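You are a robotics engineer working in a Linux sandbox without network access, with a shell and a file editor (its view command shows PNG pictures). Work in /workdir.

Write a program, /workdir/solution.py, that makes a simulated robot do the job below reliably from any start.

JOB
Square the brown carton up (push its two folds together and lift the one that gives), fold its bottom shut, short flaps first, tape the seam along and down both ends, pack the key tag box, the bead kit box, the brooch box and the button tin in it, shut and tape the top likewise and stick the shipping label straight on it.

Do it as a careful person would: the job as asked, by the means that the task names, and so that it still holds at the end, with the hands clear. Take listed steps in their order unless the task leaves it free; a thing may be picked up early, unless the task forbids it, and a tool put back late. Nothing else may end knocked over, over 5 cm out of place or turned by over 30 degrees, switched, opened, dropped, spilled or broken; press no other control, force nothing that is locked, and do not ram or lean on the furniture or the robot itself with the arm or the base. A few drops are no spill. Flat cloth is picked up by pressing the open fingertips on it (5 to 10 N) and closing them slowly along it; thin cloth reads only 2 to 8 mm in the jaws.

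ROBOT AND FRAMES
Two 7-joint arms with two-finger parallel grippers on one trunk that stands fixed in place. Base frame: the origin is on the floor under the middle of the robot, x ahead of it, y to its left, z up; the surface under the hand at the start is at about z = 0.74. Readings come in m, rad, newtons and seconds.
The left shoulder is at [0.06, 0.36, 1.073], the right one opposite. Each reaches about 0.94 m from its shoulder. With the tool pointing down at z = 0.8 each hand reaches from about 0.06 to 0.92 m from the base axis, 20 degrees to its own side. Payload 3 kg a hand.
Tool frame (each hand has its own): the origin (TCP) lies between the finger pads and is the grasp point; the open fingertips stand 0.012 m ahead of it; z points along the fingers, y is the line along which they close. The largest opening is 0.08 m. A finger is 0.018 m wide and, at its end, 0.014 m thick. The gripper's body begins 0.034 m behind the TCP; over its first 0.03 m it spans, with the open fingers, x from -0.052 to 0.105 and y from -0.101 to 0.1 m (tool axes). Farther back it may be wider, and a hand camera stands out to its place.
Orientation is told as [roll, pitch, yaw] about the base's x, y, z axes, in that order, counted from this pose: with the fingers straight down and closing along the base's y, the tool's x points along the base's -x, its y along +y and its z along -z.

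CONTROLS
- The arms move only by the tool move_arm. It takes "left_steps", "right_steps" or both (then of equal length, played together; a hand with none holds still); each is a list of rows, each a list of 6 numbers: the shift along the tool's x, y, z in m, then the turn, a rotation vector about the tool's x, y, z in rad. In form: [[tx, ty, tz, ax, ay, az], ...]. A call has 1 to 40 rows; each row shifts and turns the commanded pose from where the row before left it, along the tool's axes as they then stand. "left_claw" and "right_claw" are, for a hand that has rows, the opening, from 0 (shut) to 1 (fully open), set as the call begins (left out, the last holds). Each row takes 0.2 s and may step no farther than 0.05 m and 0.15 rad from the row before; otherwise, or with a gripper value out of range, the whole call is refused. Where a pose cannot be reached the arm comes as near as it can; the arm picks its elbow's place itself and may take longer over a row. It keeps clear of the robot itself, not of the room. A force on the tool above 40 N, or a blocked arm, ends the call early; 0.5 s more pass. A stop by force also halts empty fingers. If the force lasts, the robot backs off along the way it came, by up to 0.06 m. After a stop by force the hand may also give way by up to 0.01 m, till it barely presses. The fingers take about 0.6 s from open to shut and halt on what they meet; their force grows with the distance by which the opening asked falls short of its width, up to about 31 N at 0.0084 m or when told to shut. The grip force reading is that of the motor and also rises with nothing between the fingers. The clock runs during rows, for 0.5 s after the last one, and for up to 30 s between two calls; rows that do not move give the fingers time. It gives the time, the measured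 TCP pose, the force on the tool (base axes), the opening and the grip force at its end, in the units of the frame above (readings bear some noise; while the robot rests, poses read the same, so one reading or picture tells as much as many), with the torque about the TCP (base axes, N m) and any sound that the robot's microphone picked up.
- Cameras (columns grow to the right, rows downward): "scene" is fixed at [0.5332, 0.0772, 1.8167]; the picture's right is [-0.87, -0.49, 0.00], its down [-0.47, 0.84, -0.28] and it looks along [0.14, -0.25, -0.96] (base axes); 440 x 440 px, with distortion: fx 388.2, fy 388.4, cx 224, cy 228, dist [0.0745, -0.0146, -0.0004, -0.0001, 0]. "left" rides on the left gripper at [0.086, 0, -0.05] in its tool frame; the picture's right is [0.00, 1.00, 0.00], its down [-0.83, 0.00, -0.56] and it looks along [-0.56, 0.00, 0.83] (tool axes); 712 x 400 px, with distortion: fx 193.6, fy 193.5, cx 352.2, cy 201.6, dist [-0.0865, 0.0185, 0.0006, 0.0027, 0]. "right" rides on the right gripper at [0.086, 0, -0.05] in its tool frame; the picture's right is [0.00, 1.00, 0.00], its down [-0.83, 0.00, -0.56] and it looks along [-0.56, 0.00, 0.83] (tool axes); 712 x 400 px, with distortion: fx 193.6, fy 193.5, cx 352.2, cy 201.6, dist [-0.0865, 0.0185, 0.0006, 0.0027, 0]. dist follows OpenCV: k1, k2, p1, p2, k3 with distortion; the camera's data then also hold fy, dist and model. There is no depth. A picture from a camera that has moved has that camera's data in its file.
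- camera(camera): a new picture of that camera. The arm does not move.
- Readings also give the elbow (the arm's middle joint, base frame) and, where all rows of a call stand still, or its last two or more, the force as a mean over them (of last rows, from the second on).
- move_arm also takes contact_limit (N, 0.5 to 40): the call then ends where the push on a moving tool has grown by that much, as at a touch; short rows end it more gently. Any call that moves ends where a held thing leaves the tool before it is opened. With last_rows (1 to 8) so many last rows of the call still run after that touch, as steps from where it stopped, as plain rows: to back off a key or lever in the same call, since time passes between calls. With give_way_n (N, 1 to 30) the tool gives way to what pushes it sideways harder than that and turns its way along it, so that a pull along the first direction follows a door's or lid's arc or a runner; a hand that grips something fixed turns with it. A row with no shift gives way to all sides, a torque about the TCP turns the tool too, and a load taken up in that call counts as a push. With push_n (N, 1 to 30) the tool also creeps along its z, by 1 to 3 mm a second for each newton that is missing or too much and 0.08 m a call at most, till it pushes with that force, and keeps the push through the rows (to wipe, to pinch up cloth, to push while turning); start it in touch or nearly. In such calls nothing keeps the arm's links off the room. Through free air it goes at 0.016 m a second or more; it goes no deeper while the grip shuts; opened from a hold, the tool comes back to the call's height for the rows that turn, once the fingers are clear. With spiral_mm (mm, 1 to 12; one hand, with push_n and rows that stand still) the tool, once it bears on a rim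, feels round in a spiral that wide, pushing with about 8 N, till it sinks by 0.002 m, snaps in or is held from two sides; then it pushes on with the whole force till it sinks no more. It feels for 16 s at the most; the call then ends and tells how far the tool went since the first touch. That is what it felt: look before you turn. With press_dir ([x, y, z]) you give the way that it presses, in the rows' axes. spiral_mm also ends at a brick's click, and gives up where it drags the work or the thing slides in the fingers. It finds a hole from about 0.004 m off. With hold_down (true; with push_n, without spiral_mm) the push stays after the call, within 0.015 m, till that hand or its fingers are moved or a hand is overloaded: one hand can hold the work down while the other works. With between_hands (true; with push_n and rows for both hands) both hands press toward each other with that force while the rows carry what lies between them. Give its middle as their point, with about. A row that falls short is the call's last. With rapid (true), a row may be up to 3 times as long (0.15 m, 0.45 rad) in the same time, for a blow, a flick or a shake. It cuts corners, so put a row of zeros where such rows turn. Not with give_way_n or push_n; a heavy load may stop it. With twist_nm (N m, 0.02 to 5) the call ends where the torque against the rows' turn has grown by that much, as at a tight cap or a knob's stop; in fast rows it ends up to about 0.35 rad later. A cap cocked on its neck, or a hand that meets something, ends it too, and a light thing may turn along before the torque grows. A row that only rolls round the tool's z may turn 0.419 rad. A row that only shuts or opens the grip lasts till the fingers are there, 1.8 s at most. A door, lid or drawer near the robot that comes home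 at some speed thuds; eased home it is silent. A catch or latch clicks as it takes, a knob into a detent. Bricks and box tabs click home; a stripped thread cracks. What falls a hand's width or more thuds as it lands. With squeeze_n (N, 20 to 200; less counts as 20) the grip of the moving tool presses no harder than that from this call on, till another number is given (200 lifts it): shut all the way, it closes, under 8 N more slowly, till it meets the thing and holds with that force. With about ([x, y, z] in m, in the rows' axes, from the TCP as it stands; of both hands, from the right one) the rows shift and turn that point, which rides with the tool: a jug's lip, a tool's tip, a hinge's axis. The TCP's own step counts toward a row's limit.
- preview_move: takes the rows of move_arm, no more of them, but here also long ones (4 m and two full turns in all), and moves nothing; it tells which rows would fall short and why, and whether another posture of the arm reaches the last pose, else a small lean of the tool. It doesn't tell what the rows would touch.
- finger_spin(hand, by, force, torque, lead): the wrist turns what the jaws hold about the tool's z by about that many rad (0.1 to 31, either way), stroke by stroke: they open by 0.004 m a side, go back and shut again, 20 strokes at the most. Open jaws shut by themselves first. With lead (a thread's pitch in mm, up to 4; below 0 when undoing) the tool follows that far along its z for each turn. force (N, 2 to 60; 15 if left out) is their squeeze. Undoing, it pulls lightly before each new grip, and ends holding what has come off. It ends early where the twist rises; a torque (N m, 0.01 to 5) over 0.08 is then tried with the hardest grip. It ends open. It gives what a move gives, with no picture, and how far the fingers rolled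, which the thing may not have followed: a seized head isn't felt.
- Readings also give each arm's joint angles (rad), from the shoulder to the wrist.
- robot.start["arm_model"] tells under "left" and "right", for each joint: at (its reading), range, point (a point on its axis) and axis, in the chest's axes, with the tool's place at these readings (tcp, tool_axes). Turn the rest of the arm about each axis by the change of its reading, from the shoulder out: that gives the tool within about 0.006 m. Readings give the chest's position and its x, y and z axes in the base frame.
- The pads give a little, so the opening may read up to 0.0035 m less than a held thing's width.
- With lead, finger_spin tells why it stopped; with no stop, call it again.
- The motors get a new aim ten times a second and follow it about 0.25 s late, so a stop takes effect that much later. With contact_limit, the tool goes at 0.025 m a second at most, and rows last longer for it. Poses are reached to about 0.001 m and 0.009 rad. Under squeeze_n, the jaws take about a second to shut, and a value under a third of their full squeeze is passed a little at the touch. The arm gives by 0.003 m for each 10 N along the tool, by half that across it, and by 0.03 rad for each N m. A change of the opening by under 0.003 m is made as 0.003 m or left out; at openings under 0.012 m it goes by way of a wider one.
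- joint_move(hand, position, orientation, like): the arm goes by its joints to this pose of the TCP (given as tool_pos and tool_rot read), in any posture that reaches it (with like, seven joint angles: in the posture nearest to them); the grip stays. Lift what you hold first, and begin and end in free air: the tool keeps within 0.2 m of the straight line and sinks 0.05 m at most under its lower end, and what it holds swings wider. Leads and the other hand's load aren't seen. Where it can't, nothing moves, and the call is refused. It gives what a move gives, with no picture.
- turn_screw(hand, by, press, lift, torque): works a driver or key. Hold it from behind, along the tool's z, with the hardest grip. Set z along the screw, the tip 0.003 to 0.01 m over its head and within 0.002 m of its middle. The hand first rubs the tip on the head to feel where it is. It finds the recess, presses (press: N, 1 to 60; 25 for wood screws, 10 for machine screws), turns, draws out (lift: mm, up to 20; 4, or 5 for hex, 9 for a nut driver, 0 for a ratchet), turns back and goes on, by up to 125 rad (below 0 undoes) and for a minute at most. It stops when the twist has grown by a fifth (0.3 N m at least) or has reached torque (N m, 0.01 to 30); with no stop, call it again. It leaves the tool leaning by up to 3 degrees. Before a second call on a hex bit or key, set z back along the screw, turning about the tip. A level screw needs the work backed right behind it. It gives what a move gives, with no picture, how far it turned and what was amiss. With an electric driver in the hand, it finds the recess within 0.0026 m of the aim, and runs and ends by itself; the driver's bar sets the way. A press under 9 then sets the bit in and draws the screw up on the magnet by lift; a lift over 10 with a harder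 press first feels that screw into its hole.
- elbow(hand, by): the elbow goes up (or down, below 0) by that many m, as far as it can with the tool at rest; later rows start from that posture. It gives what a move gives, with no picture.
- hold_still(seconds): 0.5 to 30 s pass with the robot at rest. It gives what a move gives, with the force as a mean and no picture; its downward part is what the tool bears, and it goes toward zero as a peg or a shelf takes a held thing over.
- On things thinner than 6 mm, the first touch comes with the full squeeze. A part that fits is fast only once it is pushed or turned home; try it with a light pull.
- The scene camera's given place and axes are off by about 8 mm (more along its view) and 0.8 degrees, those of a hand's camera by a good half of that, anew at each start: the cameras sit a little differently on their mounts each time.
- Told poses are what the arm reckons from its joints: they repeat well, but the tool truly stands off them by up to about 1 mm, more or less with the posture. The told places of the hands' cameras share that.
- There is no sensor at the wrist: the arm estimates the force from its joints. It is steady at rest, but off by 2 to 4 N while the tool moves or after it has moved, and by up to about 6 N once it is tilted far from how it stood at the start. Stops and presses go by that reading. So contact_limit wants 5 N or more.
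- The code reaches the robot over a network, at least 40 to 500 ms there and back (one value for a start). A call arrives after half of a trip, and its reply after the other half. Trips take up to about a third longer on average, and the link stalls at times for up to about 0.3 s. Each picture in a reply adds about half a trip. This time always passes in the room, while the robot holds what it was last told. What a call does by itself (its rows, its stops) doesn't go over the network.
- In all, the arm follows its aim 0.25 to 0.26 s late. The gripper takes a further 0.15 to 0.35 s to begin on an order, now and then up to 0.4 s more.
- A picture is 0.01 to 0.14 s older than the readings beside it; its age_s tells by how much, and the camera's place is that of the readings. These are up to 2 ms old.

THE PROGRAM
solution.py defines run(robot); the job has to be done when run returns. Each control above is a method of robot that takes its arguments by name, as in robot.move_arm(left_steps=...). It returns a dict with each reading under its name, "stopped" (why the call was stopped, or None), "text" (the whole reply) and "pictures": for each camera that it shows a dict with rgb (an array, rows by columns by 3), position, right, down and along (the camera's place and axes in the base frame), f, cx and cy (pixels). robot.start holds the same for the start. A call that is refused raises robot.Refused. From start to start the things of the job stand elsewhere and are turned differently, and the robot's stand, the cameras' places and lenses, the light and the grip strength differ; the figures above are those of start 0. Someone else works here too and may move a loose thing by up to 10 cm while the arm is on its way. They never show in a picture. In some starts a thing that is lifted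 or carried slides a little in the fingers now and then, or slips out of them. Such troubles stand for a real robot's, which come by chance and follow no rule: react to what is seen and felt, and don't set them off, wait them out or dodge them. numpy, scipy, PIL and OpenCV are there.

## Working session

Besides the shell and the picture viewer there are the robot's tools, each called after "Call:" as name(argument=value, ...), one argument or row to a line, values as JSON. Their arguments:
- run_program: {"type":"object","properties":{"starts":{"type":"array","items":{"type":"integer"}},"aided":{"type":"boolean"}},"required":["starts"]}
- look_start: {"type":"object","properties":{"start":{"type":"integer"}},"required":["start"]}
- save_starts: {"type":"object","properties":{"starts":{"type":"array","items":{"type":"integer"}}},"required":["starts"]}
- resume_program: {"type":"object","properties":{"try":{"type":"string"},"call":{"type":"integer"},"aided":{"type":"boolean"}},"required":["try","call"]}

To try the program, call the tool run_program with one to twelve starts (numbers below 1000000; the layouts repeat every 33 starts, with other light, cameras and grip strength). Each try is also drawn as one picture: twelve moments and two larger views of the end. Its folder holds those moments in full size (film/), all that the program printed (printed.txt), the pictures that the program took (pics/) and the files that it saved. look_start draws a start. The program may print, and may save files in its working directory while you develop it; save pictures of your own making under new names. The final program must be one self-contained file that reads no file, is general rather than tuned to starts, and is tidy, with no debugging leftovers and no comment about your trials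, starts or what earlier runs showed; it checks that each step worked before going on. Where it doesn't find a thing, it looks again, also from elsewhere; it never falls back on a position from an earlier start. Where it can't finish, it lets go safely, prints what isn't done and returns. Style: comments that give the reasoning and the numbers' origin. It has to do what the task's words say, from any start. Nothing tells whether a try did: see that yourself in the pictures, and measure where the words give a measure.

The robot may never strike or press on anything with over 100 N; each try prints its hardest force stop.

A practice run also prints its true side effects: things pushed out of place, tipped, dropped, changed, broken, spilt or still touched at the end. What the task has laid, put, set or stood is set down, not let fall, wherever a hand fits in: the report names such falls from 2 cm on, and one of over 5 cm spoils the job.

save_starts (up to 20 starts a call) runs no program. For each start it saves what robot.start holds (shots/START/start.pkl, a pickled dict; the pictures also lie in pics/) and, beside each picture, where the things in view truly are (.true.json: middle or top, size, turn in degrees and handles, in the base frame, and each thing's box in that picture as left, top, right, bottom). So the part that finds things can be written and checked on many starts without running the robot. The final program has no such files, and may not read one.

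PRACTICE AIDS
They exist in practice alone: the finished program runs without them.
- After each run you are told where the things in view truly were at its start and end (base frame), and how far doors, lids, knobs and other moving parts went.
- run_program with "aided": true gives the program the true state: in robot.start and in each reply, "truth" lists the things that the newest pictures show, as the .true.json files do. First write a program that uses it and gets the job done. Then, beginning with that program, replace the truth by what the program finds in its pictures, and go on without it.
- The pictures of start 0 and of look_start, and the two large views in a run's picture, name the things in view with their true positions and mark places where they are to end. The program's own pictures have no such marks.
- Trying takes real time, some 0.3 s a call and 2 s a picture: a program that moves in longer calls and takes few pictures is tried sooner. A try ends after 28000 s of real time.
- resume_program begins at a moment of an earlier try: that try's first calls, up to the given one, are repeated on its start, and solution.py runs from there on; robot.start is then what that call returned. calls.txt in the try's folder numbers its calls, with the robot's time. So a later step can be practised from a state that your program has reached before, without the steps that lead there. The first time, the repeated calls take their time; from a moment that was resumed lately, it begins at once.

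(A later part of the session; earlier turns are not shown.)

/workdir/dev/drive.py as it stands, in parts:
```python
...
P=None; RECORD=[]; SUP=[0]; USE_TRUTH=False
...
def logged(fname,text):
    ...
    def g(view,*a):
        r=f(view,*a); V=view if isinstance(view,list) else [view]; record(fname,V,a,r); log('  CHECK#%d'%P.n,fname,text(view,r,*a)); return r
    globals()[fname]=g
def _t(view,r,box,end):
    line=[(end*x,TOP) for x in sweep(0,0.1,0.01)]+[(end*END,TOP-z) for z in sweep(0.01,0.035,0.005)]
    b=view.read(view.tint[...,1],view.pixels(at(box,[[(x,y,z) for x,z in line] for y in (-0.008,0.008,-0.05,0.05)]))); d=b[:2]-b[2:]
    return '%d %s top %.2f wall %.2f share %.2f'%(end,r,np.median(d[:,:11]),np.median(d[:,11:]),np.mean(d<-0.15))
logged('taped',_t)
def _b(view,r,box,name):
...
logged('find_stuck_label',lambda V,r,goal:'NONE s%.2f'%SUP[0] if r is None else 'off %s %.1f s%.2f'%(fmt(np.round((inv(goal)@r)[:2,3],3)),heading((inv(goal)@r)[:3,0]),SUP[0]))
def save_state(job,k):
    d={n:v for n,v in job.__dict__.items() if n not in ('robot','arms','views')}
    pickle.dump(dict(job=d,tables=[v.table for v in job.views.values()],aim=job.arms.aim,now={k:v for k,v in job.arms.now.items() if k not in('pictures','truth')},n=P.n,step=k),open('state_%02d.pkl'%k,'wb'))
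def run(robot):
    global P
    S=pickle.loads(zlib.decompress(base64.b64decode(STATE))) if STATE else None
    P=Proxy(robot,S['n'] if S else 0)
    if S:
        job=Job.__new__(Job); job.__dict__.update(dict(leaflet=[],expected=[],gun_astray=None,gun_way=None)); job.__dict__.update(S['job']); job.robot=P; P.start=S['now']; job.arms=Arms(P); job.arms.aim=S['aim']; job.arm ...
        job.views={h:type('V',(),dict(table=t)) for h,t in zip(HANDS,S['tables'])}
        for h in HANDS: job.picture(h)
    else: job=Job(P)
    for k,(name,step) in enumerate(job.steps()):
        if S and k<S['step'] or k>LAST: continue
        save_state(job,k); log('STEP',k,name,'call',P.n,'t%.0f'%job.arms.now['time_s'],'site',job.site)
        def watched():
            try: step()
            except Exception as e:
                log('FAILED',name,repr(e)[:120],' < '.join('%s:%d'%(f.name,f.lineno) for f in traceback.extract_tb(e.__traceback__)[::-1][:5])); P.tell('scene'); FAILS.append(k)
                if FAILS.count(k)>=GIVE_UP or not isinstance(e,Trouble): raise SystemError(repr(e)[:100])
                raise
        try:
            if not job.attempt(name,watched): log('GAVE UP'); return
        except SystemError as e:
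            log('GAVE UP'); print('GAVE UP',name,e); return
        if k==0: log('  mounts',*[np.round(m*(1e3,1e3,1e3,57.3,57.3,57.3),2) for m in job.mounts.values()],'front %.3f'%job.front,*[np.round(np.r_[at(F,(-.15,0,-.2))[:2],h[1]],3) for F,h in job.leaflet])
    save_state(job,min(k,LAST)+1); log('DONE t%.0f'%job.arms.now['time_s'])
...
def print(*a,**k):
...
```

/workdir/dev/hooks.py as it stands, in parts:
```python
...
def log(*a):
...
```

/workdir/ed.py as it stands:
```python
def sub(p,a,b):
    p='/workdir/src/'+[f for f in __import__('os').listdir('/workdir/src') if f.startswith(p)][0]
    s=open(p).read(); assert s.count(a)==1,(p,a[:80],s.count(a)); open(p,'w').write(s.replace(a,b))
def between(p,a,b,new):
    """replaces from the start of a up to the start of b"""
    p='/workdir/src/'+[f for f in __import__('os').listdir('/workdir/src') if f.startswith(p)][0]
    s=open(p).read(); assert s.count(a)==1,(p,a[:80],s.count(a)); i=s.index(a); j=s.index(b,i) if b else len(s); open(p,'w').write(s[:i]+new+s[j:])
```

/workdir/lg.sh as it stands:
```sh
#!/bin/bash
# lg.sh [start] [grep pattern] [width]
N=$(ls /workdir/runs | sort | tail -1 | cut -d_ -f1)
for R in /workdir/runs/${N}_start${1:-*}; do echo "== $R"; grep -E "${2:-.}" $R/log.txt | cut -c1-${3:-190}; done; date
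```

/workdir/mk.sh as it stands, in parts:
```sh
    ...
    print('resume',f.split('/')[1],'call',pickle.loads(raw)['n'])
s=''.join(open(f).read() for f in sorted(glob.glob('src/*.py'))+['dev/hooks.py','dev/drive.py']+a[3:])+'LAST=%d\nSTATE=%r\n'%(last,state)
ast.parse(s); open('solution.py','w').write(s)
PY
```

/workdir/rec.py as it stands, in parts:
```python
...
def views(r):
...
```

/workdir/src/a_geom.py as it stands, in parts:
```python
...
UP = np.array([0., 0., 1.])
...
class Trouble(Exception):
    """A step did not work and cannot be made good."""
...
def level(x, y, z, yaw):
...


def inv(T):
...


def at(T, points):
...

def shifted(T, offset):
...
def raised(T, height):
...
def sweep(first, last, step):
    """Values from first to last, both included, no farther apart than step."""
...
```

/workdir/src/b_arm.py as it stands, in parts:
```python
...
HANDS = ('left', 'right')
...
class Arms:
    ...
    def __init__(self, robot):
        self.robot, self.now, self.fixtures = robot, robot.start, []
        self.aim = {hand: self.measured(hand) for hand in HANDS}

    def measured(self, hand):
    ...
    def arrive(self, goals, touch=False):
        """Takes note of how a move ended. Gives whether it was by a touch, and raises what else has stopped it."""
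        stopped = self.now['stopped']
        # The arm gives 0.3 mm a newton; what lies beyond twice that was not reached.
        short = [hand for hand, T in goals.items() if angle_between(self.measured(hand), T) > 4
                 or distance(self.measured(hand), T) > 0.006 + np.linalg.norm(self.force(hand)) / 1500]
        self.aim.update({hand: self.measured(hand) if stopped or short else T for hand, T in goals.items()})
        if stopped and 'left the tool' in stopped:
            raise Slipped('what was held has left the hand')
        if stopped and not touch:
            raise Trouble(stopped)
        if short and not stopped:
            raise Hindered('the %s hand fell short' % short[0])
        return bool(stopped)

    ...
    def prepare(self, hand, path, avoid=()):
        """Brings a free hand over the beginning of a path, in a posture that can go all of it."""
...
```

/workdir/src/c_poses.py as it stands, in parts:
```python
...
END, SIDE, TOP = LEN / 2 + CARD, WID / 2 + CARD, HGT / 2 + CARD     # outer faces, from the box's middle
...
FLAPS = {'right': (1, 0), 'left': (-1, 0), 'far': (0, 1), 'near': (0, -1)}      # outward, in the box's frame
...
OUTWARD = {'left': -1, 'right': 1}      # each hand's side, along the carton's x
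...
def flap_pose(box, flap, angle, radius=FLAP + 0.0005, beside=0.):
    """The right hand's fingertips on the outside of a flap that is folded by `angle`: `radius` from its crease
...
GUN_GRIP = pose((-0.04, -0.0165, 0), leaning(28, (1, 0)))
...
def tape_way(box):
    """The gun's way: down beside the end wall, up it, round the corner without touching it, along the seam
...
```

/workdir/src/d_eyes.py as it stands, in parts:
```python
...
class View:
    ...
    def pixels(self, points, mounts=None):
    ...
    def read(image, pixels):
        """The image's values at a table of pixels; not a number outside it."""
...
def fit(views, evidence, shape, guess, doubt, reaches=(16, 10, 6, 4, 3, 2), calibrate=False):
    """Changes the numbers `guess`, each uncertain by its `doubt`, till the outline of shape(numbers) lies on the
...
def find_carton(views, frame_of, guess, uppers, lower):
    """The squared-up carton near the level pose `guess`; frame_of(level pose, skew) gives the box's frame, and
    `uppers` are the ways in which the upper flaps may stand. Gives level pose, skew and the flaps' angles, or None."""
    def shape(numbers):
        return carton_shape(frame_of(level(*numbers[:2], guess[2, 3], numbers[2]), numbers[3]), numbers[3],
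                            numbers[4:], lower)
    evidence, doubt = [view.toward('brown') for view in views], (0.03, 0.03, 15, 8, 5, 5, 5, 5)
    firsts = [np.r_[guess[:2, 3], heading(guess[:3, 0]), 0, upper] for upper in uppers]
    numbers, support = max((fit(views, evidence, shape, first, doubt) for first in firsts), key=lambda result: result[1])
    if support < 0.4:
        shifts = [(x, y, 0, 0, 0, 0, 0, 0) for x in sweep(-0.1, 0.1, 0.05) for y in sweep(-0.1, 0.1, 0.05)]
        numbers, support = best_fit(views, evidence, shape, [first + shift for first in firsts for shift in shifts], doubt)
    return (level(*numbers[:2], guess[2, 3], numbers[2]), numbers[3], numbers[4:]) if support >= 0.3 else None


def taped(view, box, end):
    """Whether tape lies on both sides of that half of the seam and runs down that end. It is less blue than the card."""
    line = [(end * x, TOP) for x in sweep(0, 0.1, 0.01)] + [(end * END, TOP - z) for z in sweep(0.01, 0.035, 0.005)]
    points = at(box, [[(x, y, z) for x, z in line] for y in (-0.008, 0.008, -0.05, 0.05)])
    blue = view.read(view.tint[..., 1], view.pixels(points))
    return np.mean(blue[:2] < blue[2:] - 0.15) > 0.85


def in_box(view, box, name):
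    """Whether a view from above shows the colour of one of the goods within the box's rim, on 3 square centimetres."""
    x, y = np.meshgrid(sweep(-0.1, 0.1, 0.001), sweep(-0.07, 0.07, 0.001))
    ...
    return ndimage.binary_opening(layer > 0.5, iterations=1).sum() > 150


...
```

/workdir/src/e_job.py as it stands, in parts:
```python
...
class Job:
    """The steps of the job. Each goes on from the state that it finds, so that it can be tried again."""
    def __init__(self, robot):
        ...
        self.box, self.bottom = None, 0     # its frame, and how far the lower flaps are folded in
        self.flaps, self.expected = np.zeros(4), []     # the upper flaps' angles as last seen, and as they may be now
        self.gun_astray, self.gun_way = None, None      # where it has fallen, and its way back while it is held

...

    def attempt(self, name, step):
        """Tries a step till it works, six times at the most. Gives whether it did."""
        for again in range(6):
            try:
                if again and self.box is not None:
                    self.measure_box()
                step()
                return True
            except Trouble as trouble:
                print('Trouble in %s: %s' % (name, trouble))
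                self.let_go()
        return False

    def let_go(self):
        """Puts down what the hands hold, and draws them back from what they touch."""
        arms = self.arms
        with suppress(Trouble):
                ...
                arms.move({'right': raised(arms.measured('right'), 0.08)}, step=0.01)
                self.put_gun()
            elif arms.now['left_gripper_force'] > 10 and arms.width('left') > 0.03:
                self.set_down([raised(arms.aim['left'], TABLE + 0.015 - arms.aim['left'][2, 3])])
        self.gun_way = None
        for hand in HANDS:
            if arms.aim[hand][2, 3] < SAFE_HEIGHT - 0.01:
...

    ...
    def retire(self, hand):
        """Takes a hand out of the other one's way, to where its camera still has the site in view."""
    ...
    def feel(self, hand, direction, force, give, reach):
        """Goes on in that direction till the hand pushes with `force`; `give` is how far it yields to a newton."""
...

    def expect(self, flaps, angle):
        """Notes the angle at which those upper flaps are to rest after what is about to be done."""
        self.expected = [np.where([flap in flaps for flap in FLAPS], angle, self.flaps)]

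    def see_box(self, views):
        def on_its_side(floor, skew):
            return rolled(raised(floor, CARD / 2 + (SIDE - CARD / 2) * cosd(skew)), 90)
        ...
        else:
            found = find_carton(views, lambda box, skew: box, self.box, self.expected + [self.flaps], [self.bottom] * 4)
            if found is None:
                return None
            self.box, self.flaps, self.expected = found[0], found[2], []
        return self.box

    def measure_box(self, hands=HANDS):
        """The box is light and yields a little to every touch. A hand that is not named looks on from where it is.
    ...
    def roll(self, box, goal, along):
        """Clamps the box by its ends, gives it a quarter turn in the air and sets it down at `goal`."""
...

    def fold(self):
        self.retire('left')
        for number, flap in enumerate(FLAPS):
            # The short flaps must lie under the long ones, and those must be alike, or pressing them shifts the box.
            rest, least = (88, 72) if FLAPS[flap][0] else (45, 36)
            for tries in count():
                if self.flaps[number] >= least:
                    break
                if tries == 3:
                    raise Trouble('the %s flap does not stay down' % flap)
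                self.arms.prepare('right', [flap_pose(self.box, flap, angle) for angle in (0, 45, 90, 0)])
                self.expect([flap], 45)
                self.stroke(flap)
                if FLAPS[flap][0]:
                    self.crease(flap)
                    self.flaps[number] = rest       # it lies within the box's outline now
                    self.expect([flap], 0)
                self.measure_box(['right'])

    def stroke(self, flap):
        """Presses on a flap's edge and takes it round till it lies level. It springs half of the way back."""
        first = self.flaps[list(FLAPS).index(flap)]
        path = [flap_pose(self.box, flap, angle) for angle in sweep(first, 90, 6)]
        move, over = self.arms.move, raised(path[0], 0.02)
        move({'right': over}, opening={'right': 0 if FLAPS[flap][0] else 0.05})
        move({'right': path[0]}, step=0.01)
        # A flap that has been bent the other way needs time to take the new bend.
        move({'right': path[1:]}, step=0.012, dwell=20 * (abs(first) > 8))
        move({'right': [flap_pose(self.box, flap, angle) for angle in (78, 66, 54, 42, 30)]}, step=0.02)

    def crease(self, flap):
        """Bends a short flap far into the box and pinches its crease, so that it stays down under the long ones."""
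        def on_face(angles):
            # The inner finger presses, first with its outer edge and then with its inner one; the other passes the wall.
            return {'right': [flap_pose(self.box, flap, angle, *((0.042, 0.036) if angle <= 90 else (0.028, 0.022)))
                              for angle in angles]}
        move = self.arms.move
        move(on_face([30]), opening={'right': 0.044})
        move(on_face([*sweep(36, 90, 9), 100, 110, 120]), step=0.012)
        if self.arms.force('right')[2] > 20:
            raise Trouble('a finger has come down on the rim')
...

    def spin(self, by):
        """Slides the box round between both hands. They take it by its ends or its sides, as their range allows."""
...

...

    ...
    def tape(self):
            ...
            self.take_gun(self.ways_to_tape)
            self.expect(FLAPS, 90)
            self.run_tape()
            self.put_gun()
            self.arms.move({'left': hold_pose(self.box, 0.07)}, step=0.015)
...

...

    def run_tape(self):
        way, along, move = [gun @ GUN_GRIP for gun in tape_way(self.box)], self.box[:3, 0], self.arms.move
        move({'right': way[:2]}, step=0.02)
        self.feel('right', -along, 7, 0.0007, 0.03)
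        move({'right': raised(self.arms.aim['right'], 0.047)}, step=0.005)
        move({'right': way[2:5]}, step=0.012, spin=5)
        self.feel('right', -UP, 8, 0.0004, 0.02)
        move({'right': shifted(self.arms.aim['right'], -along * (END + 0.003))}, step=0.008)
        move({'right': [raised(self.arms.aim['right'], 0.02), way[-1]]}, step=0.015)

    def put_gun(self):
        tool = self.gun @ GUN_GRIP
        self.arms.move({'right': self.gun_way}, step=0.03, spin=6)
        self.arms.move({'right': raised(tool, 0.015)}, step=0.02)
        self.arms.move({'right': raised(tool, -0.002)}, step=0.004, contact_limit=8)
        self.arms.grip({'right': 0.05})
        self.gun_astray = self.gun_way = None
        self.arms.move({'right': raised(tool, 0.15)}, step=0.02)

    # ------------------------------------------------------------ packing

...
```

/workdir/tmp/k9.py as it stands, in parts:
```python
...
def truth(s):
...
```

```bash
cd /workdir && python3 - <<'E'
exec(open('/workdir/ed.py').read())
sub('b',"""        self.robot, self.now, self.fixtures = robot, robot.start, []
""","""        self.robot, self.now, self.fixtures, self.sounds = robot, robot.start, [], ''
""")
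sub('b',"""        self.aim.update({hand: self.measured(hand) if stopped or short else T for hand, T in goals.items()})
""","""        self.aim.update({hand: self.measured(hand) if short else T for hand, T in goals.items()})
        self.sounds += ''.join(line for line in self.now['text'].splitlines() if line.startswith('heard'))
        if stopped:     # a stop also takes the push off a hand that holds still
            self.aim = {hand: self.measured(hand) for hand in HANDS}
""")
between('d','def taped(','def in_box(','''def taped(views, box, end):
    """Whether tape lies on both sides of that half of the seam. It is redder than the card by 0.2, except where a
    lamp is mirrored in it, which is never at the same place in two views."""
    points = at(box, [[(end * x, y, TOP) for x in sweep(0, 0.1, 0.01)] for y in (-0.008, 0.008, -0.05, 0.05)])
    reds = [view.read(view.tint[..., 0], view.pixels(points)) for view in views]
    return np.any([red[:2] > red[2:] + 0.07 for red in reds], 0).mean() > 0.85


''')
sub('d',"""    `uppers` are the ways in which the upper flaps may stand. Gives level pose, skew and the flaps' angles, or None.\"\"\"""",
"""    `uppers` are the ways in which the upper flaps may stand, the likeliest first. Gives the level pose, the skew
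    and the flaps' angles, or None.\"\"\"""")
sub('d',"""    numbers, support = max((fit(views, evidence, shape, first, doubt) for first in firsts), key=lambda result: result[1])
""","""    # A flap that stands before other card makes no difference to the outline, and then the likeliest way counts.
    tried = [fit(views, evidence, shape, first, doubt) for first in firsts]
    numbers, support = max(tried, key=lambda result: result[1] + 0.03 * (result is tried[0]))
""")
sub('e',"""        self.flaps, self.expected = np.zeros(4), []     # the upper flaps' angles as last seen, and as they may be now
""","""        self.flaps, self.former = np.zeros(4), []       # the upper flaps' angles, and those that they may still have
""")
between('e','    def attempt(','    def let_go(','''    def attempt(self, name, step):
        """Tries a step till it works, and gives whether it did. It bears with a dozen slips, or four other troubles."""
        troubles = 0
        while troubles < 12:
            try:
                if troubles and self.box is not None:
                    self.measure_box()
                step()
                return True
            except Trouble as trouble:
                print('Trouble in %s: %s' % (name, trouble))
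                troubles += 1 if isinstance(trouble, Slipped) else 3
                self.let_go()
        return False

''')
between('e','    def expect(','    def see_box(','''    def expect(self, flaps, angle):
        """Notes the angle at which those upper flaps are to rest. Till they are seen, they may also stand as before."""
        self.former.append(self.flaps)
        self.flaps = np.where([flap in flaps for flap in FLAPS], angle, self.flaps)

''')
sub('e',"self.box, self.expected + [self.flaps], [self.bottom] * 4)","self.box, [self.flaps] + self.former, [self.bottom] * 4)")
sub('e',"self.box, self.flaps, self.expected = found[0], found[2], []","self.box, self.flaps, self.former = found[0], found[2], []")
between('e','    def fold(self','    def spin(','''    def fold(self):
        self.retire('left')
        for number, flap in enumerate(FLAPS):
            # The short flaps must lie under the long ones, and those must be alike, or pressing them shifts the box.
            short = FLAPS[flap][0]
            for tries in count():
                if self.flaps[number] >= (72 if short else 36):
                    break
                if tries == 3:
                    raise Trouble('the %s flap does not stay down' % flap)
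                self.arms.prepare('right', [flap_pose(self.box, flap, angle) for angle in (0, 45, 90, 0)])
                # A flap that hasn't been bent yet stands more truly upright than it can be measured.
                self.stroke(flap, self.flaps[number] * (abs(self.flaps[number]) > 9))
                if short:
                    self.crease(flap)
                self.measure_box(['right'])

    def stroke(self, flap, first):
        """Presses on a flap's edge and takes it round till it lies level. It springs half of the way back."""
        path, move = [flap_pose(self.box, flap, angle) for angle in sweep(first, 90, 6)], self.arms.move
        move({'right': raised(path[0], 0.02)}, opening={'right': 0 if FLAPS[flap][0] else 0.05})
        move({'right': path[0]}, step=0.01)
        self.expect([flap], 45)
        # A flap that has been bent the other way needs time to take the new bend.
        move({'right': path[1:]}, step=0.012, dwell=20 * bool(first))
        back = [flap_pose(self.box, flap, angle) for angle in (78, 66, 54, 42, 30)]
        move({'right': back + [raised(back[-1], 0.025)]}, step=0.02)

    def crease(self, flap):
        """Bends a short flap far into the box and pinches its crease, so that it stays down under the long ones."""
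        def on_face(angles):
            # The inner finger presses, first with its outer edge and then with its inner one; the other passes the wall.
            return [flap_pose(self.box, flap, angle, *((0.042, 0.036) if angle <= 90 else (0.028, 0.022)))
                    for angle in angles]
        move, first = self.arms.move, on_face([30])[0]
        move({'right': [raised(first, 0.05), first]}, opening={'right': 0.044}, step=0.02)
        move({'right': on_face([*sweep(36, 90, 9), 100, 110, 120])}, step=0.012)
        if self.arms.force('right')[2] > 20:
            raise Trouble('a finger has come down on the rim')
        self.expect([flap], 88)
        with suppress(Slipped):     # the flap passes between the fingers, which feels like a thing that is lost
            move({'right': raised(flap_pose(self.box, flap, 90, 0.0033), -0.0165)}, opening={'right': 0.012})
        self.robot.hold_still(seconds=5)
        move({'right': on_face([120])}, opening={'right': 0.044}, dwell=1)
        move({'right': on_face([100, 80, 60])}, step=0.02)

''')
sub('e',"""            self.put_gun()
        for tries in count():
            bare = [hand for hand in HANDS if not taped(self.views[hand], self.box, OUTWARD[hand])]
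""","""            self.put_gun()
            self.measure_box()
        for tries in count():
            bare = [hand for hand in HANDS if not taped(self.views.values(), self.box, OUTWARD[hand])]
""")
sub('e',"""            self.expect(FLAPS, 90)
            self.run_tape()
""","""            self.run_tape()
""")
between('e','    def run_tape(','    def put_gun(','''    def run_tape(self):
        way, along, arms = [gun @ GUN_GRIP for gun in tape_way(self.box)], self.box[:3, 0], self.arms
        arms.sounds = ''
        # The tape's end takes from about 6 N on, and then the tape is heard coming off the roll.
        for force in (8, 11, 14):
            arms.move({'right': way[:2]}, step=0.02)
            self.feel('right', -along, force, 0.0007, 0.03)
            arms.move({'right': raised(arms.aim['right'], 0.047)}, step=0.005)
            if 'rip' in arms.sounds:
                break
            arms.move({'right': shifted(arms.aim['right'], 0.03 * along)}, step=0.01)
        else:
            raise Trouble('the tape does not take')
        arms.move({'right': way[2:5]}, step=0.012, spin=5)
        self.feel('right', -UP, 8, 0.0004, 0.02)
        self.expect(FLAPS, 90)
        arms.move({'right': shifted(arms.aim['right'], -along * (END + 0.003))}, step=0.008)
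        arms.move({'right': [raised(arms.aim['right'], 0.02), way[-1]]}, step=0.015)

''')
s=open('dev/drive.py').read()
a=s.index('def _t(view'); b=s.index("logged('taped'")
s=s[:a]+'''def _t(views,r,box,end):
    points = at(box, [[(end * x, y, TOP) for x in sweep(0, 0.1, 0.01)] for y in (-0.008, 0.008, -0.05, 0.05)])
    reds = [view.read(view.tint[..., 0], view.pixels(points)) for view in views]
    return '%d %s share %.2f'%(end,r,np.any([red[:2] > red[2:] + 0.07 for red in reds], 0).mean())
'''+s[b:]
s=s.replace("V=view if isinstance(view,list) else [view]","V=[view] if isinstance(view,View) else list(view)")
s=s.replace("expected=[]","former=[]")
s=s.replace("FAILS.append(k)\n","FAILS.extend([k]*(not isinstance(e,Slipped)))\n")
s=s.replace("def save_state(","""_run_tape=Job.run_tape
def gun_in_hand(self,tag):
    P.camera(camera='right')
    if 'red tape gun' in P.fresh:
        t=P.truth['red tape gun']; G=self.arms.measured('right')@inv(GUN_GRIP)
        log('  INHAND#%d'%P.n,tag,np.round(1000*at(inv(G),t['centre']),1),'tilt',t['tilt'],'told %.1f'%np.degrees(np.arccos(G[2,2])))
def run_tape(self):
    gun_in_hand(self,'before'); _run_tape(self); gun_in_hand(self,'after')
Job.run_tape=run_tape
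def save_state(""",1)
open('dev/drive.py','w').write(s)
E
grep -n "expected" src/*.py; ./mk.sh 99 108_start22 5; ./mk.sh
```

```text
resume 108_start22 call 181
```

Call:
run_program(
  starts=[4,19],
  aided=true,
)

```text
start 4: the program ran to its end; ended at 528 s after 276 calls; force stops 0; side effects: none; picture: runs/109_start4/film.png
truly, at the start (base frame, m): brown carton middle [0.578, -0.154, 0.742], turned -99.0 degrees; key tag box middle [0.502, 0.026, 0.754], turned -16.0 degrees; brown carton inside top [0.533, -0.147, 0.818], turned -99.0 degrees; bead kit box middle [0.46, 0.125, 0.757], turned -90.0 degrees; brooch box middle [0.652, 0.025, 0.756], turned 80.0 degrees; button tin middle [0.568, 0.123, 0.754], turned 123.0 degrees; shipping label middle [0.746, 0.017, 0.815], turned -105.0 degrees; brown carton back wall middle [0.554, -0.302, 0.751], turned to 178.0 degrees (shut 90.0, open 0.0); brown carton back top flap middle [0.642, -0.316, 0.751], turned to 0.0 degrees (shut 90.0, open 0.0); brown carton back bottom flap middle [0.467, -0.288, 0.751], turned to 0.0 degrees (shut 90.0, open 0.0); brown carton front top flap middle [0.665, -0.168, 0.742], turned to 0.0 degrees (shut 90.0, open 0.0); brown carton left wall middle [0.583, -0.119, 0.748], turned to 2.0 degrees (shut 90.0, open 0.0); brown carton front bottom flap middle [0.49, -0.14, 0.742], turned to 0.0 degrees (shut 90.0, open 0.0); brown carton left top flap middle [0.667, -0.132, 0.748], turned to 0.0 degrees (shut 90.0, open 0.0); label feeder middle [0.771, 0.01, 0.777], turned -105.0 degrees; red tape gun middle [0.596, -0.574, 0.769], turned 10.0 degrees
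truly, at the end (base frame, m): brown carton middle [0.481, -0.093, 0.866], turned -45.0 degrees; key tag box middle [0.493, 0.26, 0.754], turned 0.0 degrees; brown carton inside top [0.535, -0.039, 0.911], turned -45.0 degrees; bead kit box middle [0.455, 0.36, 0.757], turned 0.0 degrees; brooch box middle [0.761, 0.2, 0.756], turned 90.0 degrees; button tin middle [0.647, 0.22, 0.754], turned 126.0 degrees; shipping label middle [0.746, 0.017, 0.815], turned -105.0 degrees; brown carton left bottom flap middle [0.484, 0.013, 0.913], turned to 90.0 degrees (shut 90.0, open 0.0); brown carton back bottom flap middle [0.563, -0.012, 0.917], turned to 90.3 degrees (shut 90.0, open 0.0); brown carton left wall middle [0.457, 0.041, 0.866], turned to 89.6 degrees (shut 90.0, open 0.0); brown carton front bottom flap middle [0.508, -0.066, 0.917], turned to 90.3 degrees (shut 90.0, open 0.0); brown carton back wall middle [0.59, 0.015, 0.866], turned to 90.4 degrees (shut 90.0, open 0.0); brown carton right bottom flap middle [0.587, -0.091, 0.913], turned to 90.0 degrees (shut 90.0, open 0.0); brown carton left top flap middle [0.457, 0.041, 0.782], turned to 0.0 degrees (shut 90.0, open 0.0); brown carton right wall middle [0.614, -0.118, 0.866], turned to 89.6 degrees (shut 90.0, open 0.0); brown carton back top flap middle [0.59, 0.014, 0.778], turned to 1.3 degrees (shut 90.0, open 0.0)
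truly, parts that move: brown carton back wall turns from 90 (shut) to 0 (open) degrees: 178 at the start, 45 to 178 on the way, 90.4 at the end; brown carton back top flap turns from 90 (shut) to 0 (open) degrees: 0 at the start, -0.4 to 2.6 on the way, 1.3 at the end; brown carton back bottom flap turns from 90 (shut) to 0 (open) degrees: 0 at the start, -1.1 to 90.3 on the way, 90.3 at the end; brown carton front top flap turns from 90 (shut) to 0 (open) degrees: 0 at the start, 0 to 1.7 on the way, 0 at the end; brown carton left wall turns from 90 (shut) to 0 (open) degrees: 2 at the start, 2 to 135 on the way, 89.6 at the end; brown carton front bottom flap turns from 90 (shut) to 0 (open) degrees: 0 at the start, 0 to 90.4 on the way, 90.3 at the end; brown carton left top flap turns from 90 (shut) to 0 (open) degrees: 0 at the start, 0 to 0 on the way, 0 at the end; brown carton left bottom flap turns from 90 (shut) to 0 (open) degrees: 0 at the start, 0 to 147.3 on the way, 90 at the end
Trouble in taping the bottom: the right hand fell short
Trouble in taping the bottom: the right hand fell short
GAVE UP taping the bottom Hindered('the right hand fell short')

start 19: the program ran to its end; ended at 681 s after 293 calls; force stops 1, the hardest at 40 N; side effects: none; picture: runs/109_start19/film.png
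truly, at the start (base frame, m): brown carton middle [0.616, -0.253, 0.742], turned -77.0 degrees; key tag box middle [0.531, -0.008, 0.754], turned -65.0 degrees; brown carton inside top [0.572, -0.263, 0.818], turned -77.0 degrees; bead kit box middle [0.541, 0.203, 0.757], turned -135.0 degrees; brooch box middle [0.617, 0.103, 0.756], turned -2.0 degrees; button tin middle [0.64, -0.046, 0.754], turned -79.0 degrees; shipping label middle [0.82, -0.062, 0.815], turned -71.0 degrees; brown carton left bottom flap middle [0.525, -0.238, 0.748], turned to 0.0 degrees (shut 90.0, open 0.0); brown carton front bottom flap middle [0.529, -0.273, 0.742], turned to 0.0 degrees (shut 90.0, open 0.0); brown carton back bottom flap middle [0.563, -0.419, 0.751], turned to 0.0 degrees (shut 90.0, open 0.0); brown carton left wall middle [0.608, -0.219, 0.748], turned to 2.0 degrees (shut 90.0, open 0.0); brown carton back wall middle [0.65, -0.399, 0.751], turned to 178.0 degrees (shut 90.0, open 0.0); label feeder middle [0.844, -0.053, 0.777], turned -71.0 degrees; brown carton left top flap middle [0.69, -0.199, 0.748], turned to 0.0 degrees (shut 90.0, open 0.0); brown carton front top flap middle [0.702, -0.233, 0.742], turned to 0.0 degrees (shut 90.0, open 0.0); brown carton back top flap middle [0.736, -0.378, 0.751], turned to 0.0 degrees (shut 90.0, open 0.0)
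truly, at the end (base frame, m): brown carton middle [0.49, -0.148, 0.866], turned -69.0 degrees; key tag box middle [0.663, 0.24, 0.754], turned 0.0 degrees; brown carton inside top [0.562, -0.121, 0.911], turned -69.0 degrees; bead kit box middle [0.54, 0.241, 0.757], turned -180.0 degrees; brooch box middle [0.78, 0.219, 0.756], turned -90.0 degrees; button tin middle [0.783, 0.119, 0.754], turned -80.0 degrees; shipping label middle [0.82, -0.062, 0.815], turned -71.0 degrees; brown carton front bottom flap middle [0.49, -0.148, 0.955], turned to 0.0 degrees (shut 90.0, open 0.0); brown carton right bottom flap middle [0.591, -0.192, 0.911], turned to 92.6 degrees (shut 90.0, open 0.0); brown carton back bottom flap middle [0.636, -0.099, 0.955], turned to -0.7 degrees (shut 90.0, open 0.0); brown carton right wall middle [0.603, -0.228, 0.866], turned to 87.5 degrees (shut 90.0, open 0.0); brown carton left bottom flap middle [0.524, -0.019, 0.951], turned to 0.3 degrees (shut 90.0, open 0.0); brown carton back wall middle [0.636, -0.099, 0.866], turned to 92.5 degrees (shut 90.0, open 0.0); brown carton right top flap middle [0.603, -0.228, 0.782], turned to -0.0 degrees (shut 90.0, open 0.0); brown carton left wall middle [0.523, -0.019, 0.866], turned to 87.5 degrees (shut 90.0, open 0.0); brown carton front top flap middle [0.491, -0.148, 0.778], turned to 0.8 degrees (shut 90.0, open 0.0)
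truly, parts that move: brown carton left bottom flap turns from 90 (shut) to 0 (open) degrees: 0 at the start, 0 to 0.3 on the way, 0.3 at the end; brown carton front bottom flap turns from 90 (shut) to 0 (open) degrees: 0 at the start, 0 to 0.1 on the way, 0 at the end; brown carton back bottom flap turns from 90 (shut) to 0 (open) degrees: 0 at the start, -0.8 to 0 on the way, -0.7 at the end; brown carton left wall turns from 90 (shut) to 0 (open) degrees: 2 at the start, 2 to 135 on the way, 87.5 at the end; brown carton back wall turns from 90 (shut) to 0 (open) degrees: 178 at the start, 45 to 178 on the way, 92.5 at the end; brown carton left top flap turns from 90 (shut) to 0 (open) degrees: 0 at the start, 0 to 0 on the way, 0 at the end; brown carton front top flap turns from 90 (shut) to 0 (open) degrees: 0 at the start, 0 to 1.1 on the way, 0.8 at the end; brown carton back top flap turns from 90 (shut) to 0 (open) degrees: 0 at the start, -0.2 to 0.9 on the way, 0.7 at the end
Trouble in squaring the carton up: stopped in row 3 (right hand): the force on the tool passed its limit at 40
Trouble in folding the bottom: the right flap does not stay down
Trouble in folding the bottom: the right flap does not stay down
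GAVE UP folding the bottom Trouble('the right flap does not stay down')
```

```bash
cd /workdir && ./lg.sh '*' "STEP|CHECK|FAIL|DONE|REF|INHAND|thud|left the tool|force on the tool (pa|ex|w)" 150
```

```text
== /workdir/runs/109_start19
STEP 0 looking at the table call 0 t0 site [0.62 -0.11]
STEP 1 making room call 19 t38 site [0.62 -0.11]
STEP 2 squaring the carton up call 82 t176 site [0.6 -0.11]
#90 t191  L [0.59 0.097 0.754] F[-0.9 0.6 0.1] w0.0400 R [0.612 -0.317 0.753] F[-3.1 0.9 0.1] w0.0397 >> stopped in row 3 (right hand): the force on t
FAILED squaring the carton up Trouble('stopped in row 3 (right hand): the force on the tool passed its limit at 40 N (the readings are from after the 
STEP 3 standing it bottom up call 120 t256 site [0.6 -0.11]
STEP 4 folding the bottom call 136 t297 site [0.6 -0.11]
#146 t322  R [0.622 -0.217 0.912] F[0.2 -0.4 0.6] w0.0116 >> stopped in row 1 (right hand): the held thing left the tool; the commanded pose is now th
FAILED folding the bottom Trouble('the right flap does not stay down') fold:1374 < watched:1807
FAILED folding the bottom Trouble('the right flap does not stay down') fold:1374 < watched:1807
#285 t664  R [0.62 -0.217 0.911] F[-3.6 -0.8 1.2] w0.0116 >> stopped in row 1 (right hand): the held thing left the tool; the commanded pose is now th
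FAILED folding the bottom Trouble('the right flap does not stay down') fold:1374 < watched:1807
== /workdir/runs/109_start4
STEP 0 looking at the table call 0 t0 site [0.62 -0.11]
STEP 1 making room call 19 t32 site [0.62 -0.11]
STEP 2 squaring the carton up call 82 t151 site [0.54 -0.09]
  REFUSED joint_move it found no way there; nothing moved
STEP 3 standing it bottom up call 110 t205 site [0.54 -0.09]
STEP 4 folding the bottom call 126 t242 site [0.54 -0.09]
STEP 5 taping the bottom call 178 t351 site [0.54 -0.09]
  CHECK#178 taped -1 False share 0.14
  CHECK#178 taped 1 False share 0.09
  INHAND#208 before [1.1 0.6 -0.3] tilt 90 told 89.8
  INHAND#225 after [1.6 1.2 -1] tilt 90 told 90.1
FAILED taping the bottom Hindered('the right hand fell short') arrive:304 < move:285 < put_gun:1517 < tape:1460 < watched:1807
  REFUSED joint_move it found no way there; nothing moved
#240 t474  L [0.428 0.054 1.18] F[-0.4 -0.8 0] w0.0799 R [0.532 -0.278 1.18] F[-0.7 0.6 0.8] w0.0796 >> heard: thud
FAILED taping the bottom Hindered('the right hand fell short') arrive:304 < move:285 < look:1028 < seek:1041 < approach:1056
FAILED taping the bottom Hindered('the right hand fell short') arrive:304 < move:285 < look:1028 < seek:1041 < approach:1056
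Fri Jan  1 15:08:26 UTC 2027
```

```bash
cd /workdir && sed -n '/^STEP 2/,/^#93 /p' runs/109_start19/log.txt | cut -c1-210; sed -n '/^STEP 4/,/^#17/p' runs/109_start19/log.txt | grep -E "SEE" | cut -c1-170;  grep -E "SEE#(2|1[89])" runs/109_start19/log.txt | cut -c1-170; echo; sed -n '/^#224 /,$p' runs/109_start4/log.txt | cut -c1-190
```

```text
STEP 2 squaring the carton up call 82 t176 site [0.6 -0.11]
#83 t180  L [0.587 0.096 1.101] F[-1.5 0.2 0] w0.0799 
#84 t181  R [0.494 -0.259 1.101] F[-2.2 -0.2 -0.6] w0.0797 
#85 t184 joint_move R [0.612 -0.317 1.1] F[-2.2 -0.2 -0.2] w0.0797 q[-1.4 0.45 1.65 1.97 -0.48 1.25 -1.21] 
#86 t186  L [0.587 0.096 0.852] F[1.6 1.4 -0.8] w0.0799 R [0.612 -0.317 0.852] F[-2.4 -0.9 -2.7] w0.0797 
  SEE#88 flat at [0.601 -0.11 -86.819] e -0.2 1.4 0.2 s0.63
#89 t189  L [0.59 0.096 0.783] F[-0.1 1.5 -0.6] w0.0599 R [0.613 -0.316 0.782] F[-2.1 1.7 -1.2] w0.0397 
#90 t191  L [0.59 0.097 0.754] F[-0.9 0.6 0.1] w0.0400 R [0.612 -0.317 0.753] F[-3.1 0.9 0.1] w0.0397 >> stopped in row 3 (right hand): the force on the tool passed its limit at 40 N (the readings are from afte
FAILED squaring the carton up Trouble('stopped in row 3 (right hand): the force on the tool passed its limit at 40 N (the readings are from after the  arrive:302 < move:285 < square_up:1308 < watched:1807
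  TRUTH#91  bbf=0 btf=0 bw=178 lbf=0 ltf=0 lw=2 rbf=-0 rtf=-0 rw=2 carton [0.597, -0.036, 0.742] yaw -87.0 tilt 0
#92 t192  L [0.59 0.097 0.754] F[-0.9 0.4 0.2] w0.0540 
#93 t195  L [0.59 0.097 0.844] F[1.1 1 -0.4] w0.0540 
  SEE#153 box at [0.593 -0.111 -84.397] skew 1 flaps [49 1 -2 1] e -1.1 0.2 0.9 s0.71 true z0.866 [110 0 -1 0] walls [87 93 87]
  SEE#168 box at [0.59 -0.112 -83.005] skew 1 flaps [49 1 -3 1] e -1.9 0.8 1.3 s0.75 true z0.866 [92 0 -1 0] walls [88 92 88]
  SEE#19 flat at [0.632 -0.325 -76.66] e -1.0 1.0 0.3 s0.82
  SEE#19 good bead kit box at [0.541 0.205 45.716] e 0.5 2.3 0.7 s0.76
  SEE#19 good brooch box at [0.617 0.105 -91.957] e -0.0 1.7 0.0 s0.72
  SEE#19 good key tag box at [0.531 -0.006 -65.461] e 0.2 1.9 -0.5 s0.76
  SEE#19 good button tin at [0.64 -0.045 0.283] e -0.4 1.1 0.0 s0.64
  SEE#19 gun at [0.717 -0.605 24.174] e -3.2 3.5 0.2 s0.57
  SEE#19 label at [0.818 -0.06 19.037] e -2.2 1.5 0.0 s0.66
  SEE#25 good button tin at [0.638 -0.044 1.364] e -1.6 2.0 -0.0 s1.00
  SEE#183 box at [0.586 -0.114 -81.736] skew 1 flaps [51 3 -2 1] e -1.1 1.4 0.9 s0.71 true z0.866 [92 0 -1 0] walls [88 92 88]
  SEE#190 box at [0.586 -0.114 -81.795] skew 3 flaps [51 1 -3 2] e -1.2 1.4 0.9 s0.79 true z0.866 [92 0 -1 0] walls [88 92 88]
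  SEE#207 box at [0.582 -0.115 -79.75] skew 1 flaps [51 2 -2 1] e -1.7 0.7 0.9 s0.73 true z0.866 [111 0 -1 0] walls [87 93 87]
  SEE#222 box at [0.577 -0.116 -77.215] skew 0 flaps [51 2 -2 1] e -1.4 0.8 0.7 s0.72 true z0.866 [92 0 -1 0] walls [87 93 87]
  SEE#237 box at [0.574 -0.117 -75.228] skew 0 flaps [50 1 -2 2] e -1.2 0.7 1.1 s0.75 true z0.866 [92 0 -1 0] walls [88 92 88]
  SEE#244 box at [0.573 -0.117 -75.663] skew 2 flaps [50 0 -3 2] e -1.7 0.9 0.7 s0.82 true z0.866 [92 0 -1 0] walls [88 92 88]
  SEE#262 box at [0.571 -0.118 -73.41] skew -1 flaps [53 -0 -1 1] e -0.3 -0.1 1.4 s0.73 true z0.866 [92 0 -1 0] walls [88 92 88]
  SEE#277 box at [0.567 -0.121 -71.045] skew -1 flaps [54 -1 -1 0] e -0.3 -0.1 1.5 s0.72 true z0.866 [92 0 -1 0] walls [88 92 88]
  SEE#292 box at [0.563 -0.124 -68.528] skew -2 flaps [56 -0 -1 -0] e 0.2 -0.5 1.9 s0.71 true z0.866 [93 0 -1 0] walls [88 92 88]

#224 t440  R [0.608 -0.195 1.2] F[-0.8 1.5 -3.7] w0.0221 >> heard: snap
  INHAND#225 after [1.6 1.2 -1] tilt 90 told 90.1
#226 t449  R [0.622 -0.496 1.063] F[-0.3 -0.2 -3.6] w0.0221 
#227 t451  R [0.587 -0.552 1.049] F[-1 1.9 -4.2] w0.0221 
FAILED taping the bottom Hindered('the right hand fell short') arrive:304 < move:285 < put_gun:1517 < tape:1460 < watched:1807
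  TRUTH#228  bbf=90 bw=90 fbf=90 ftf=1 lbf=90 ltf=0 lw=90 rbf=90 carton [0.472, -0.14, 0.866] yaw -52.0 tilt 90 gun [0.63, -0.541, 1.048] yaw -7.0 tilt 0
#229 t453  R [0.588 -0.552 1.129] F[0.4 0.3 -5.7] w0.0221 
#230 t454  R [0.594 -0.544 1.128] F[0.5 1.4 -4.2] w0.0221 
#231 t455  L [0.478 -0.023 0.933] F[-1.3 -1.3 13.8] w0.0796 
#232 t458  L [0.464 -0.006 1.01] F[-0.5 0.9 1.2] w0.0799 
#233 t459  L [0.464 -0.006 1.102] F[-1.1 0.3 0.6] w0.0799 
#234 t465 joint_move L [0.428 0.054 1.18] F[-0.2 -0.1 0.8] w0.0799 q[1.91 -0.92 -0.94 2.3 -0.81 1.18 0.33] 
#235 t466  R [0.595 -0.544 1.127] F[-0.7 0.2 -3.4] w0.0221 
  REFUSED joint_move it found no way there; nothing moved
#237 t466  R [0.595 -0.544 1.127] F[-0.7 0.2 -3.4] w0.0221 
#238 t472 joint_move R [0.532 -0.279 1.18] F[-0.4 1 -3.7] w0.0221 q[0.26 -0.29 -0.2 2.13 0.31 1.28 -1.58] 
#239 t473  L [0.428 0.054 1.18] F[-0.3 -0.9 0] w0.0799 
#240 t474  L [0.428 0.054 1.18] F[-0.4 -0.8 0] w0.0799 R [0.532 -0.278 1.18] F[-0.7 0.6 0.8] w0.0796 >> heard: thud
  SEE#242 box at [0.536 -0.04 -45.182] skew -3 flaps [85 92 89 85] e 0.9 -1.1 1.3 s0.55 true z0.866 [90 90 90 90] walls [90 90 90]
#243 t476  R [0.532 -0.278 1.18] F[-0.7 0.6 0.8] w0.0796 
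#244 t479 joint_move R [0.56 -0.598 1.1] F[-1.5 0.8 -0.2] w0.0796 q[1.03 -1.04 -1.31 2.25 -0.99 0.94 -3.17] 
#245 t480  R [0.559 -0.597 0.94] F[-1.1 1.1 0.3] w0.0796 
  SEE#246 gun at None s0.17
#247 t486  R [0.49 -0.724 1.1] F[-0.1 0.8 -0.2] w0.0796 
#248 t487  R [0.49 -0.724 1.064] F[-1.1 1.5 0.9] w0.0796 
  SEE#249 gun at None s0.00
#250 t489  R [0.384 -0.752 1.168] F[-0.2 0.9 -0.3] w0.0796 
#251 t491  R [0.384 -0.751 1.168] F[0.1 1.1 -0.9] w0.0796 
  SEE#252 gun at None s0.00
#253 t492  R [0.384 -0.752 1.168] F[0.1 0.6 -0.5] w0.0796 
#254 t495 joint_move R [0.523 -0.723 1.123] F[-0.4 1.9 0.7] w0.0796 q[-0.75 0.26 0.01 1.56 0.23 1.58 -2.43] 
#255 t497  R [0.608 -0.801 1.122] F[-1 1.6 0.4] w0.0796 
FAILED taping the bottom Hindered('the right hand fell short') arrive:304 < move:285 < look:1028 < seek:1041 < approach:1056
  TRUTH#256  bbf=90 bw=90 fbf=90 ftf=0 lbf=90 ltf=0 lw=90 rbf=90 rw=90 carton [0.481, -0.093, 0.866] yaw -45.0 tilt 90
#257 t498  L [0.431 0.11 1.18] F[-0.6 -0.8 -1] w0.0799 
#258 t500  R [0.524 -0.723 1.122] F[-1.1 1.2 1.2] w0.0796 
#259 t506 joint_move R [0.537 -0.224 1.18] F[0.4 -0.1 0.2] w0.0796 q[1.51 -0.69 -1.08 2.1 -0.3 1.24 -1] 
#260 t506  L [0.431 0.11 1.18] F[-0.3 0.5 -0.5] w0.0799 R [0.537 -0.224 1.18] F[0.4 -0.2 0.2] w0.0796 
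  SEE#262 box at [0.537 -0.04 -44.554] skew -2 flaps [85 90 89 88] e 1.5 -0.7 1.9 s0.61 true z0.866 [90 90 90 90] walls [90 90 90]
#263 t507  R [0.537 -0.224 1.18] F[0.4 -0.2 0.2] w0.0796 
#264 t511 joint_move R [0.56 -0.597 1.1] F[-1.5 1.4 -1] w0.0796 q[1.04 -1.04 -1.31 2.24 -0.99 0.95 -3.17] 
#265 t513  R [0.56 -0.597 0.94] F[-1.2 0.7 0.5] w0.0796 
  SEE#266 gun at None NONE s0.15
#267 t519  R [0.49 -0.723 1.1] F[-0.5 1.2 0.1] w0.0796 
#268 t520  R [0.491 -0.723 1.064] F[-1.4 1 0] w0.0796 
  SEE#269 gun at None s0.00
#270 t522  R [0.384 -0.751 1.168] F[0.8 0.6 0] w0.0796 
#271 t522  R [0.384 -0.751 1.168] F[0.7 0.7 0.3] w0.0796 
  SEE#272 gun at None s0.00
#273 t523  R [0.384 -0.751 1.168] F[0.8 0.7 0.3] w0.0796 
#274 t526 joint_move R [0.523 -0.723 1.123] F[-0.3 1.1 0] w0.0796 q[-0.74 0.26 -0 1.56 0.23 1.58 -2.44] 
#275 t528  R [0.608 -0.802 1.122] F[-0.8 0.4 -1] w0.0796 
FAILED taping the bottom Hindered('the right hand fell short') arrive:304 < move:285 < look:1028 < seek:1041 < approach:1056
  TRUTH#276  bbf=90 btf=1 bw=90 fbf=90 lbf=90 ltf=0 lw=90 rbf=90 rw=90 carton [0.481, -0.093, 0.866] yaw -45.0 tilt 90
GAVE UP
```

```bash
cd /workdir && sed -n '/^STEP 5/,/^#224 /p' runs/109_start4/log.txt | grep -E "joint_move|SEE|#20[0-9] " | cut -c1-170; grep -E "SEE.*gun|^#2(3[0-9]|4[0-4]) .*joint" runs/108_start4/log.txt | cut -c1-170 | head -5; tail -3 runs/109_start4/calls.txt | cut -c1-200
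```

```text
#181 t359 joint_move L [0.52 0.082 1.1] F[-0.6 0.3 -0.5] w0.0799 q[-1.2 1.04 1.89 2.36 -1.23 0.89 -0.24] 
  SEE#192 box at [0.533 -0.096 -52.415] skew -2 flaps [81 85 46 45] e 1.1 -1.7 0.7 s0.60 true z0.866 [89 87 45 45] walls [90 90 90]
#194 t382 joint_move R [0.56 -0.596 1.1] F[-0.6 0.9 -0.5] w0.0799 q[1.02 -1.01 -1.31 2.25 -0.96 0.91 -3.18] 
#199 t395 joint_move R [0.56 -0.596 1.1] F[-0.9 1.1 -0.1] w0.0799 q[0.9 -0.7 -1.3 2.29 -0.6 0.71 -3.4] 
#200 t396  R [0.559 -0.596 0.939] F[-1.1 0.5 0.5] w0.0799 
  SEE#201 gun at [0.596 -0.573 11.128] e -0.2 0.8 1.1 s0.78
#202 t398  R [0.559 -0.597 0.829] F[-1.5 0.9 -0.8] w0.0500 
#203 t400  R [0.559 -0.597 0.771] F[-1.4 0.1 4.4] w0.0500 
#204 t401  R [0.559 -0.597 0.771] F[-0.5 1.6 2.7] w0.0221 
#205 t402  R [0.559 -0.597 0.8] F[-1.1 0.9 -4.8] w0.0221 
#206 t411  R [0.721 -0.375 1.076] F[-1.5 1 -3.8] w0.0221 
#207 t413  R [0.738 -0.36 1.075] F[-0.2 1.2 -3.1] w0.0221 
  INHAND#208 before [1.1 0.6 -0.3] tilt 90 told 89.8
#209 t415  R [0.72 -0.339 0.942] F[-0.9 0.2 -3] w0.0221 
  SEE#19 gun at [0.596 -0.573 10.833] e 0.3 1.5 0.8 s0.68
#230 t454 joint_move R [0.56 -0.596 1.1] F[1.2 0.7 -0.5] w0.0799 q[1.03 -1.01 -1.31 2.25 -0.96 0.92 -3.17] 
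#235 t472 joint_move R [0.56 -0.596 1.1] F[-0.4 0.7 0.3] w0.0799 q[1.18 0.69 -1.9 2.22 1.19 1.14 1.72] 
  SEE#237 gun at [0.596 -0.573 11.179] e -0.1 1.1 1.2 s0.82
  SEE#282 gun at [0.596 -0.57 12.107] e -0.1 1.6 1.1 s0.82
272 526.0 s joint_move
273 527.7 s move_arm
274 527.8 s camera
```

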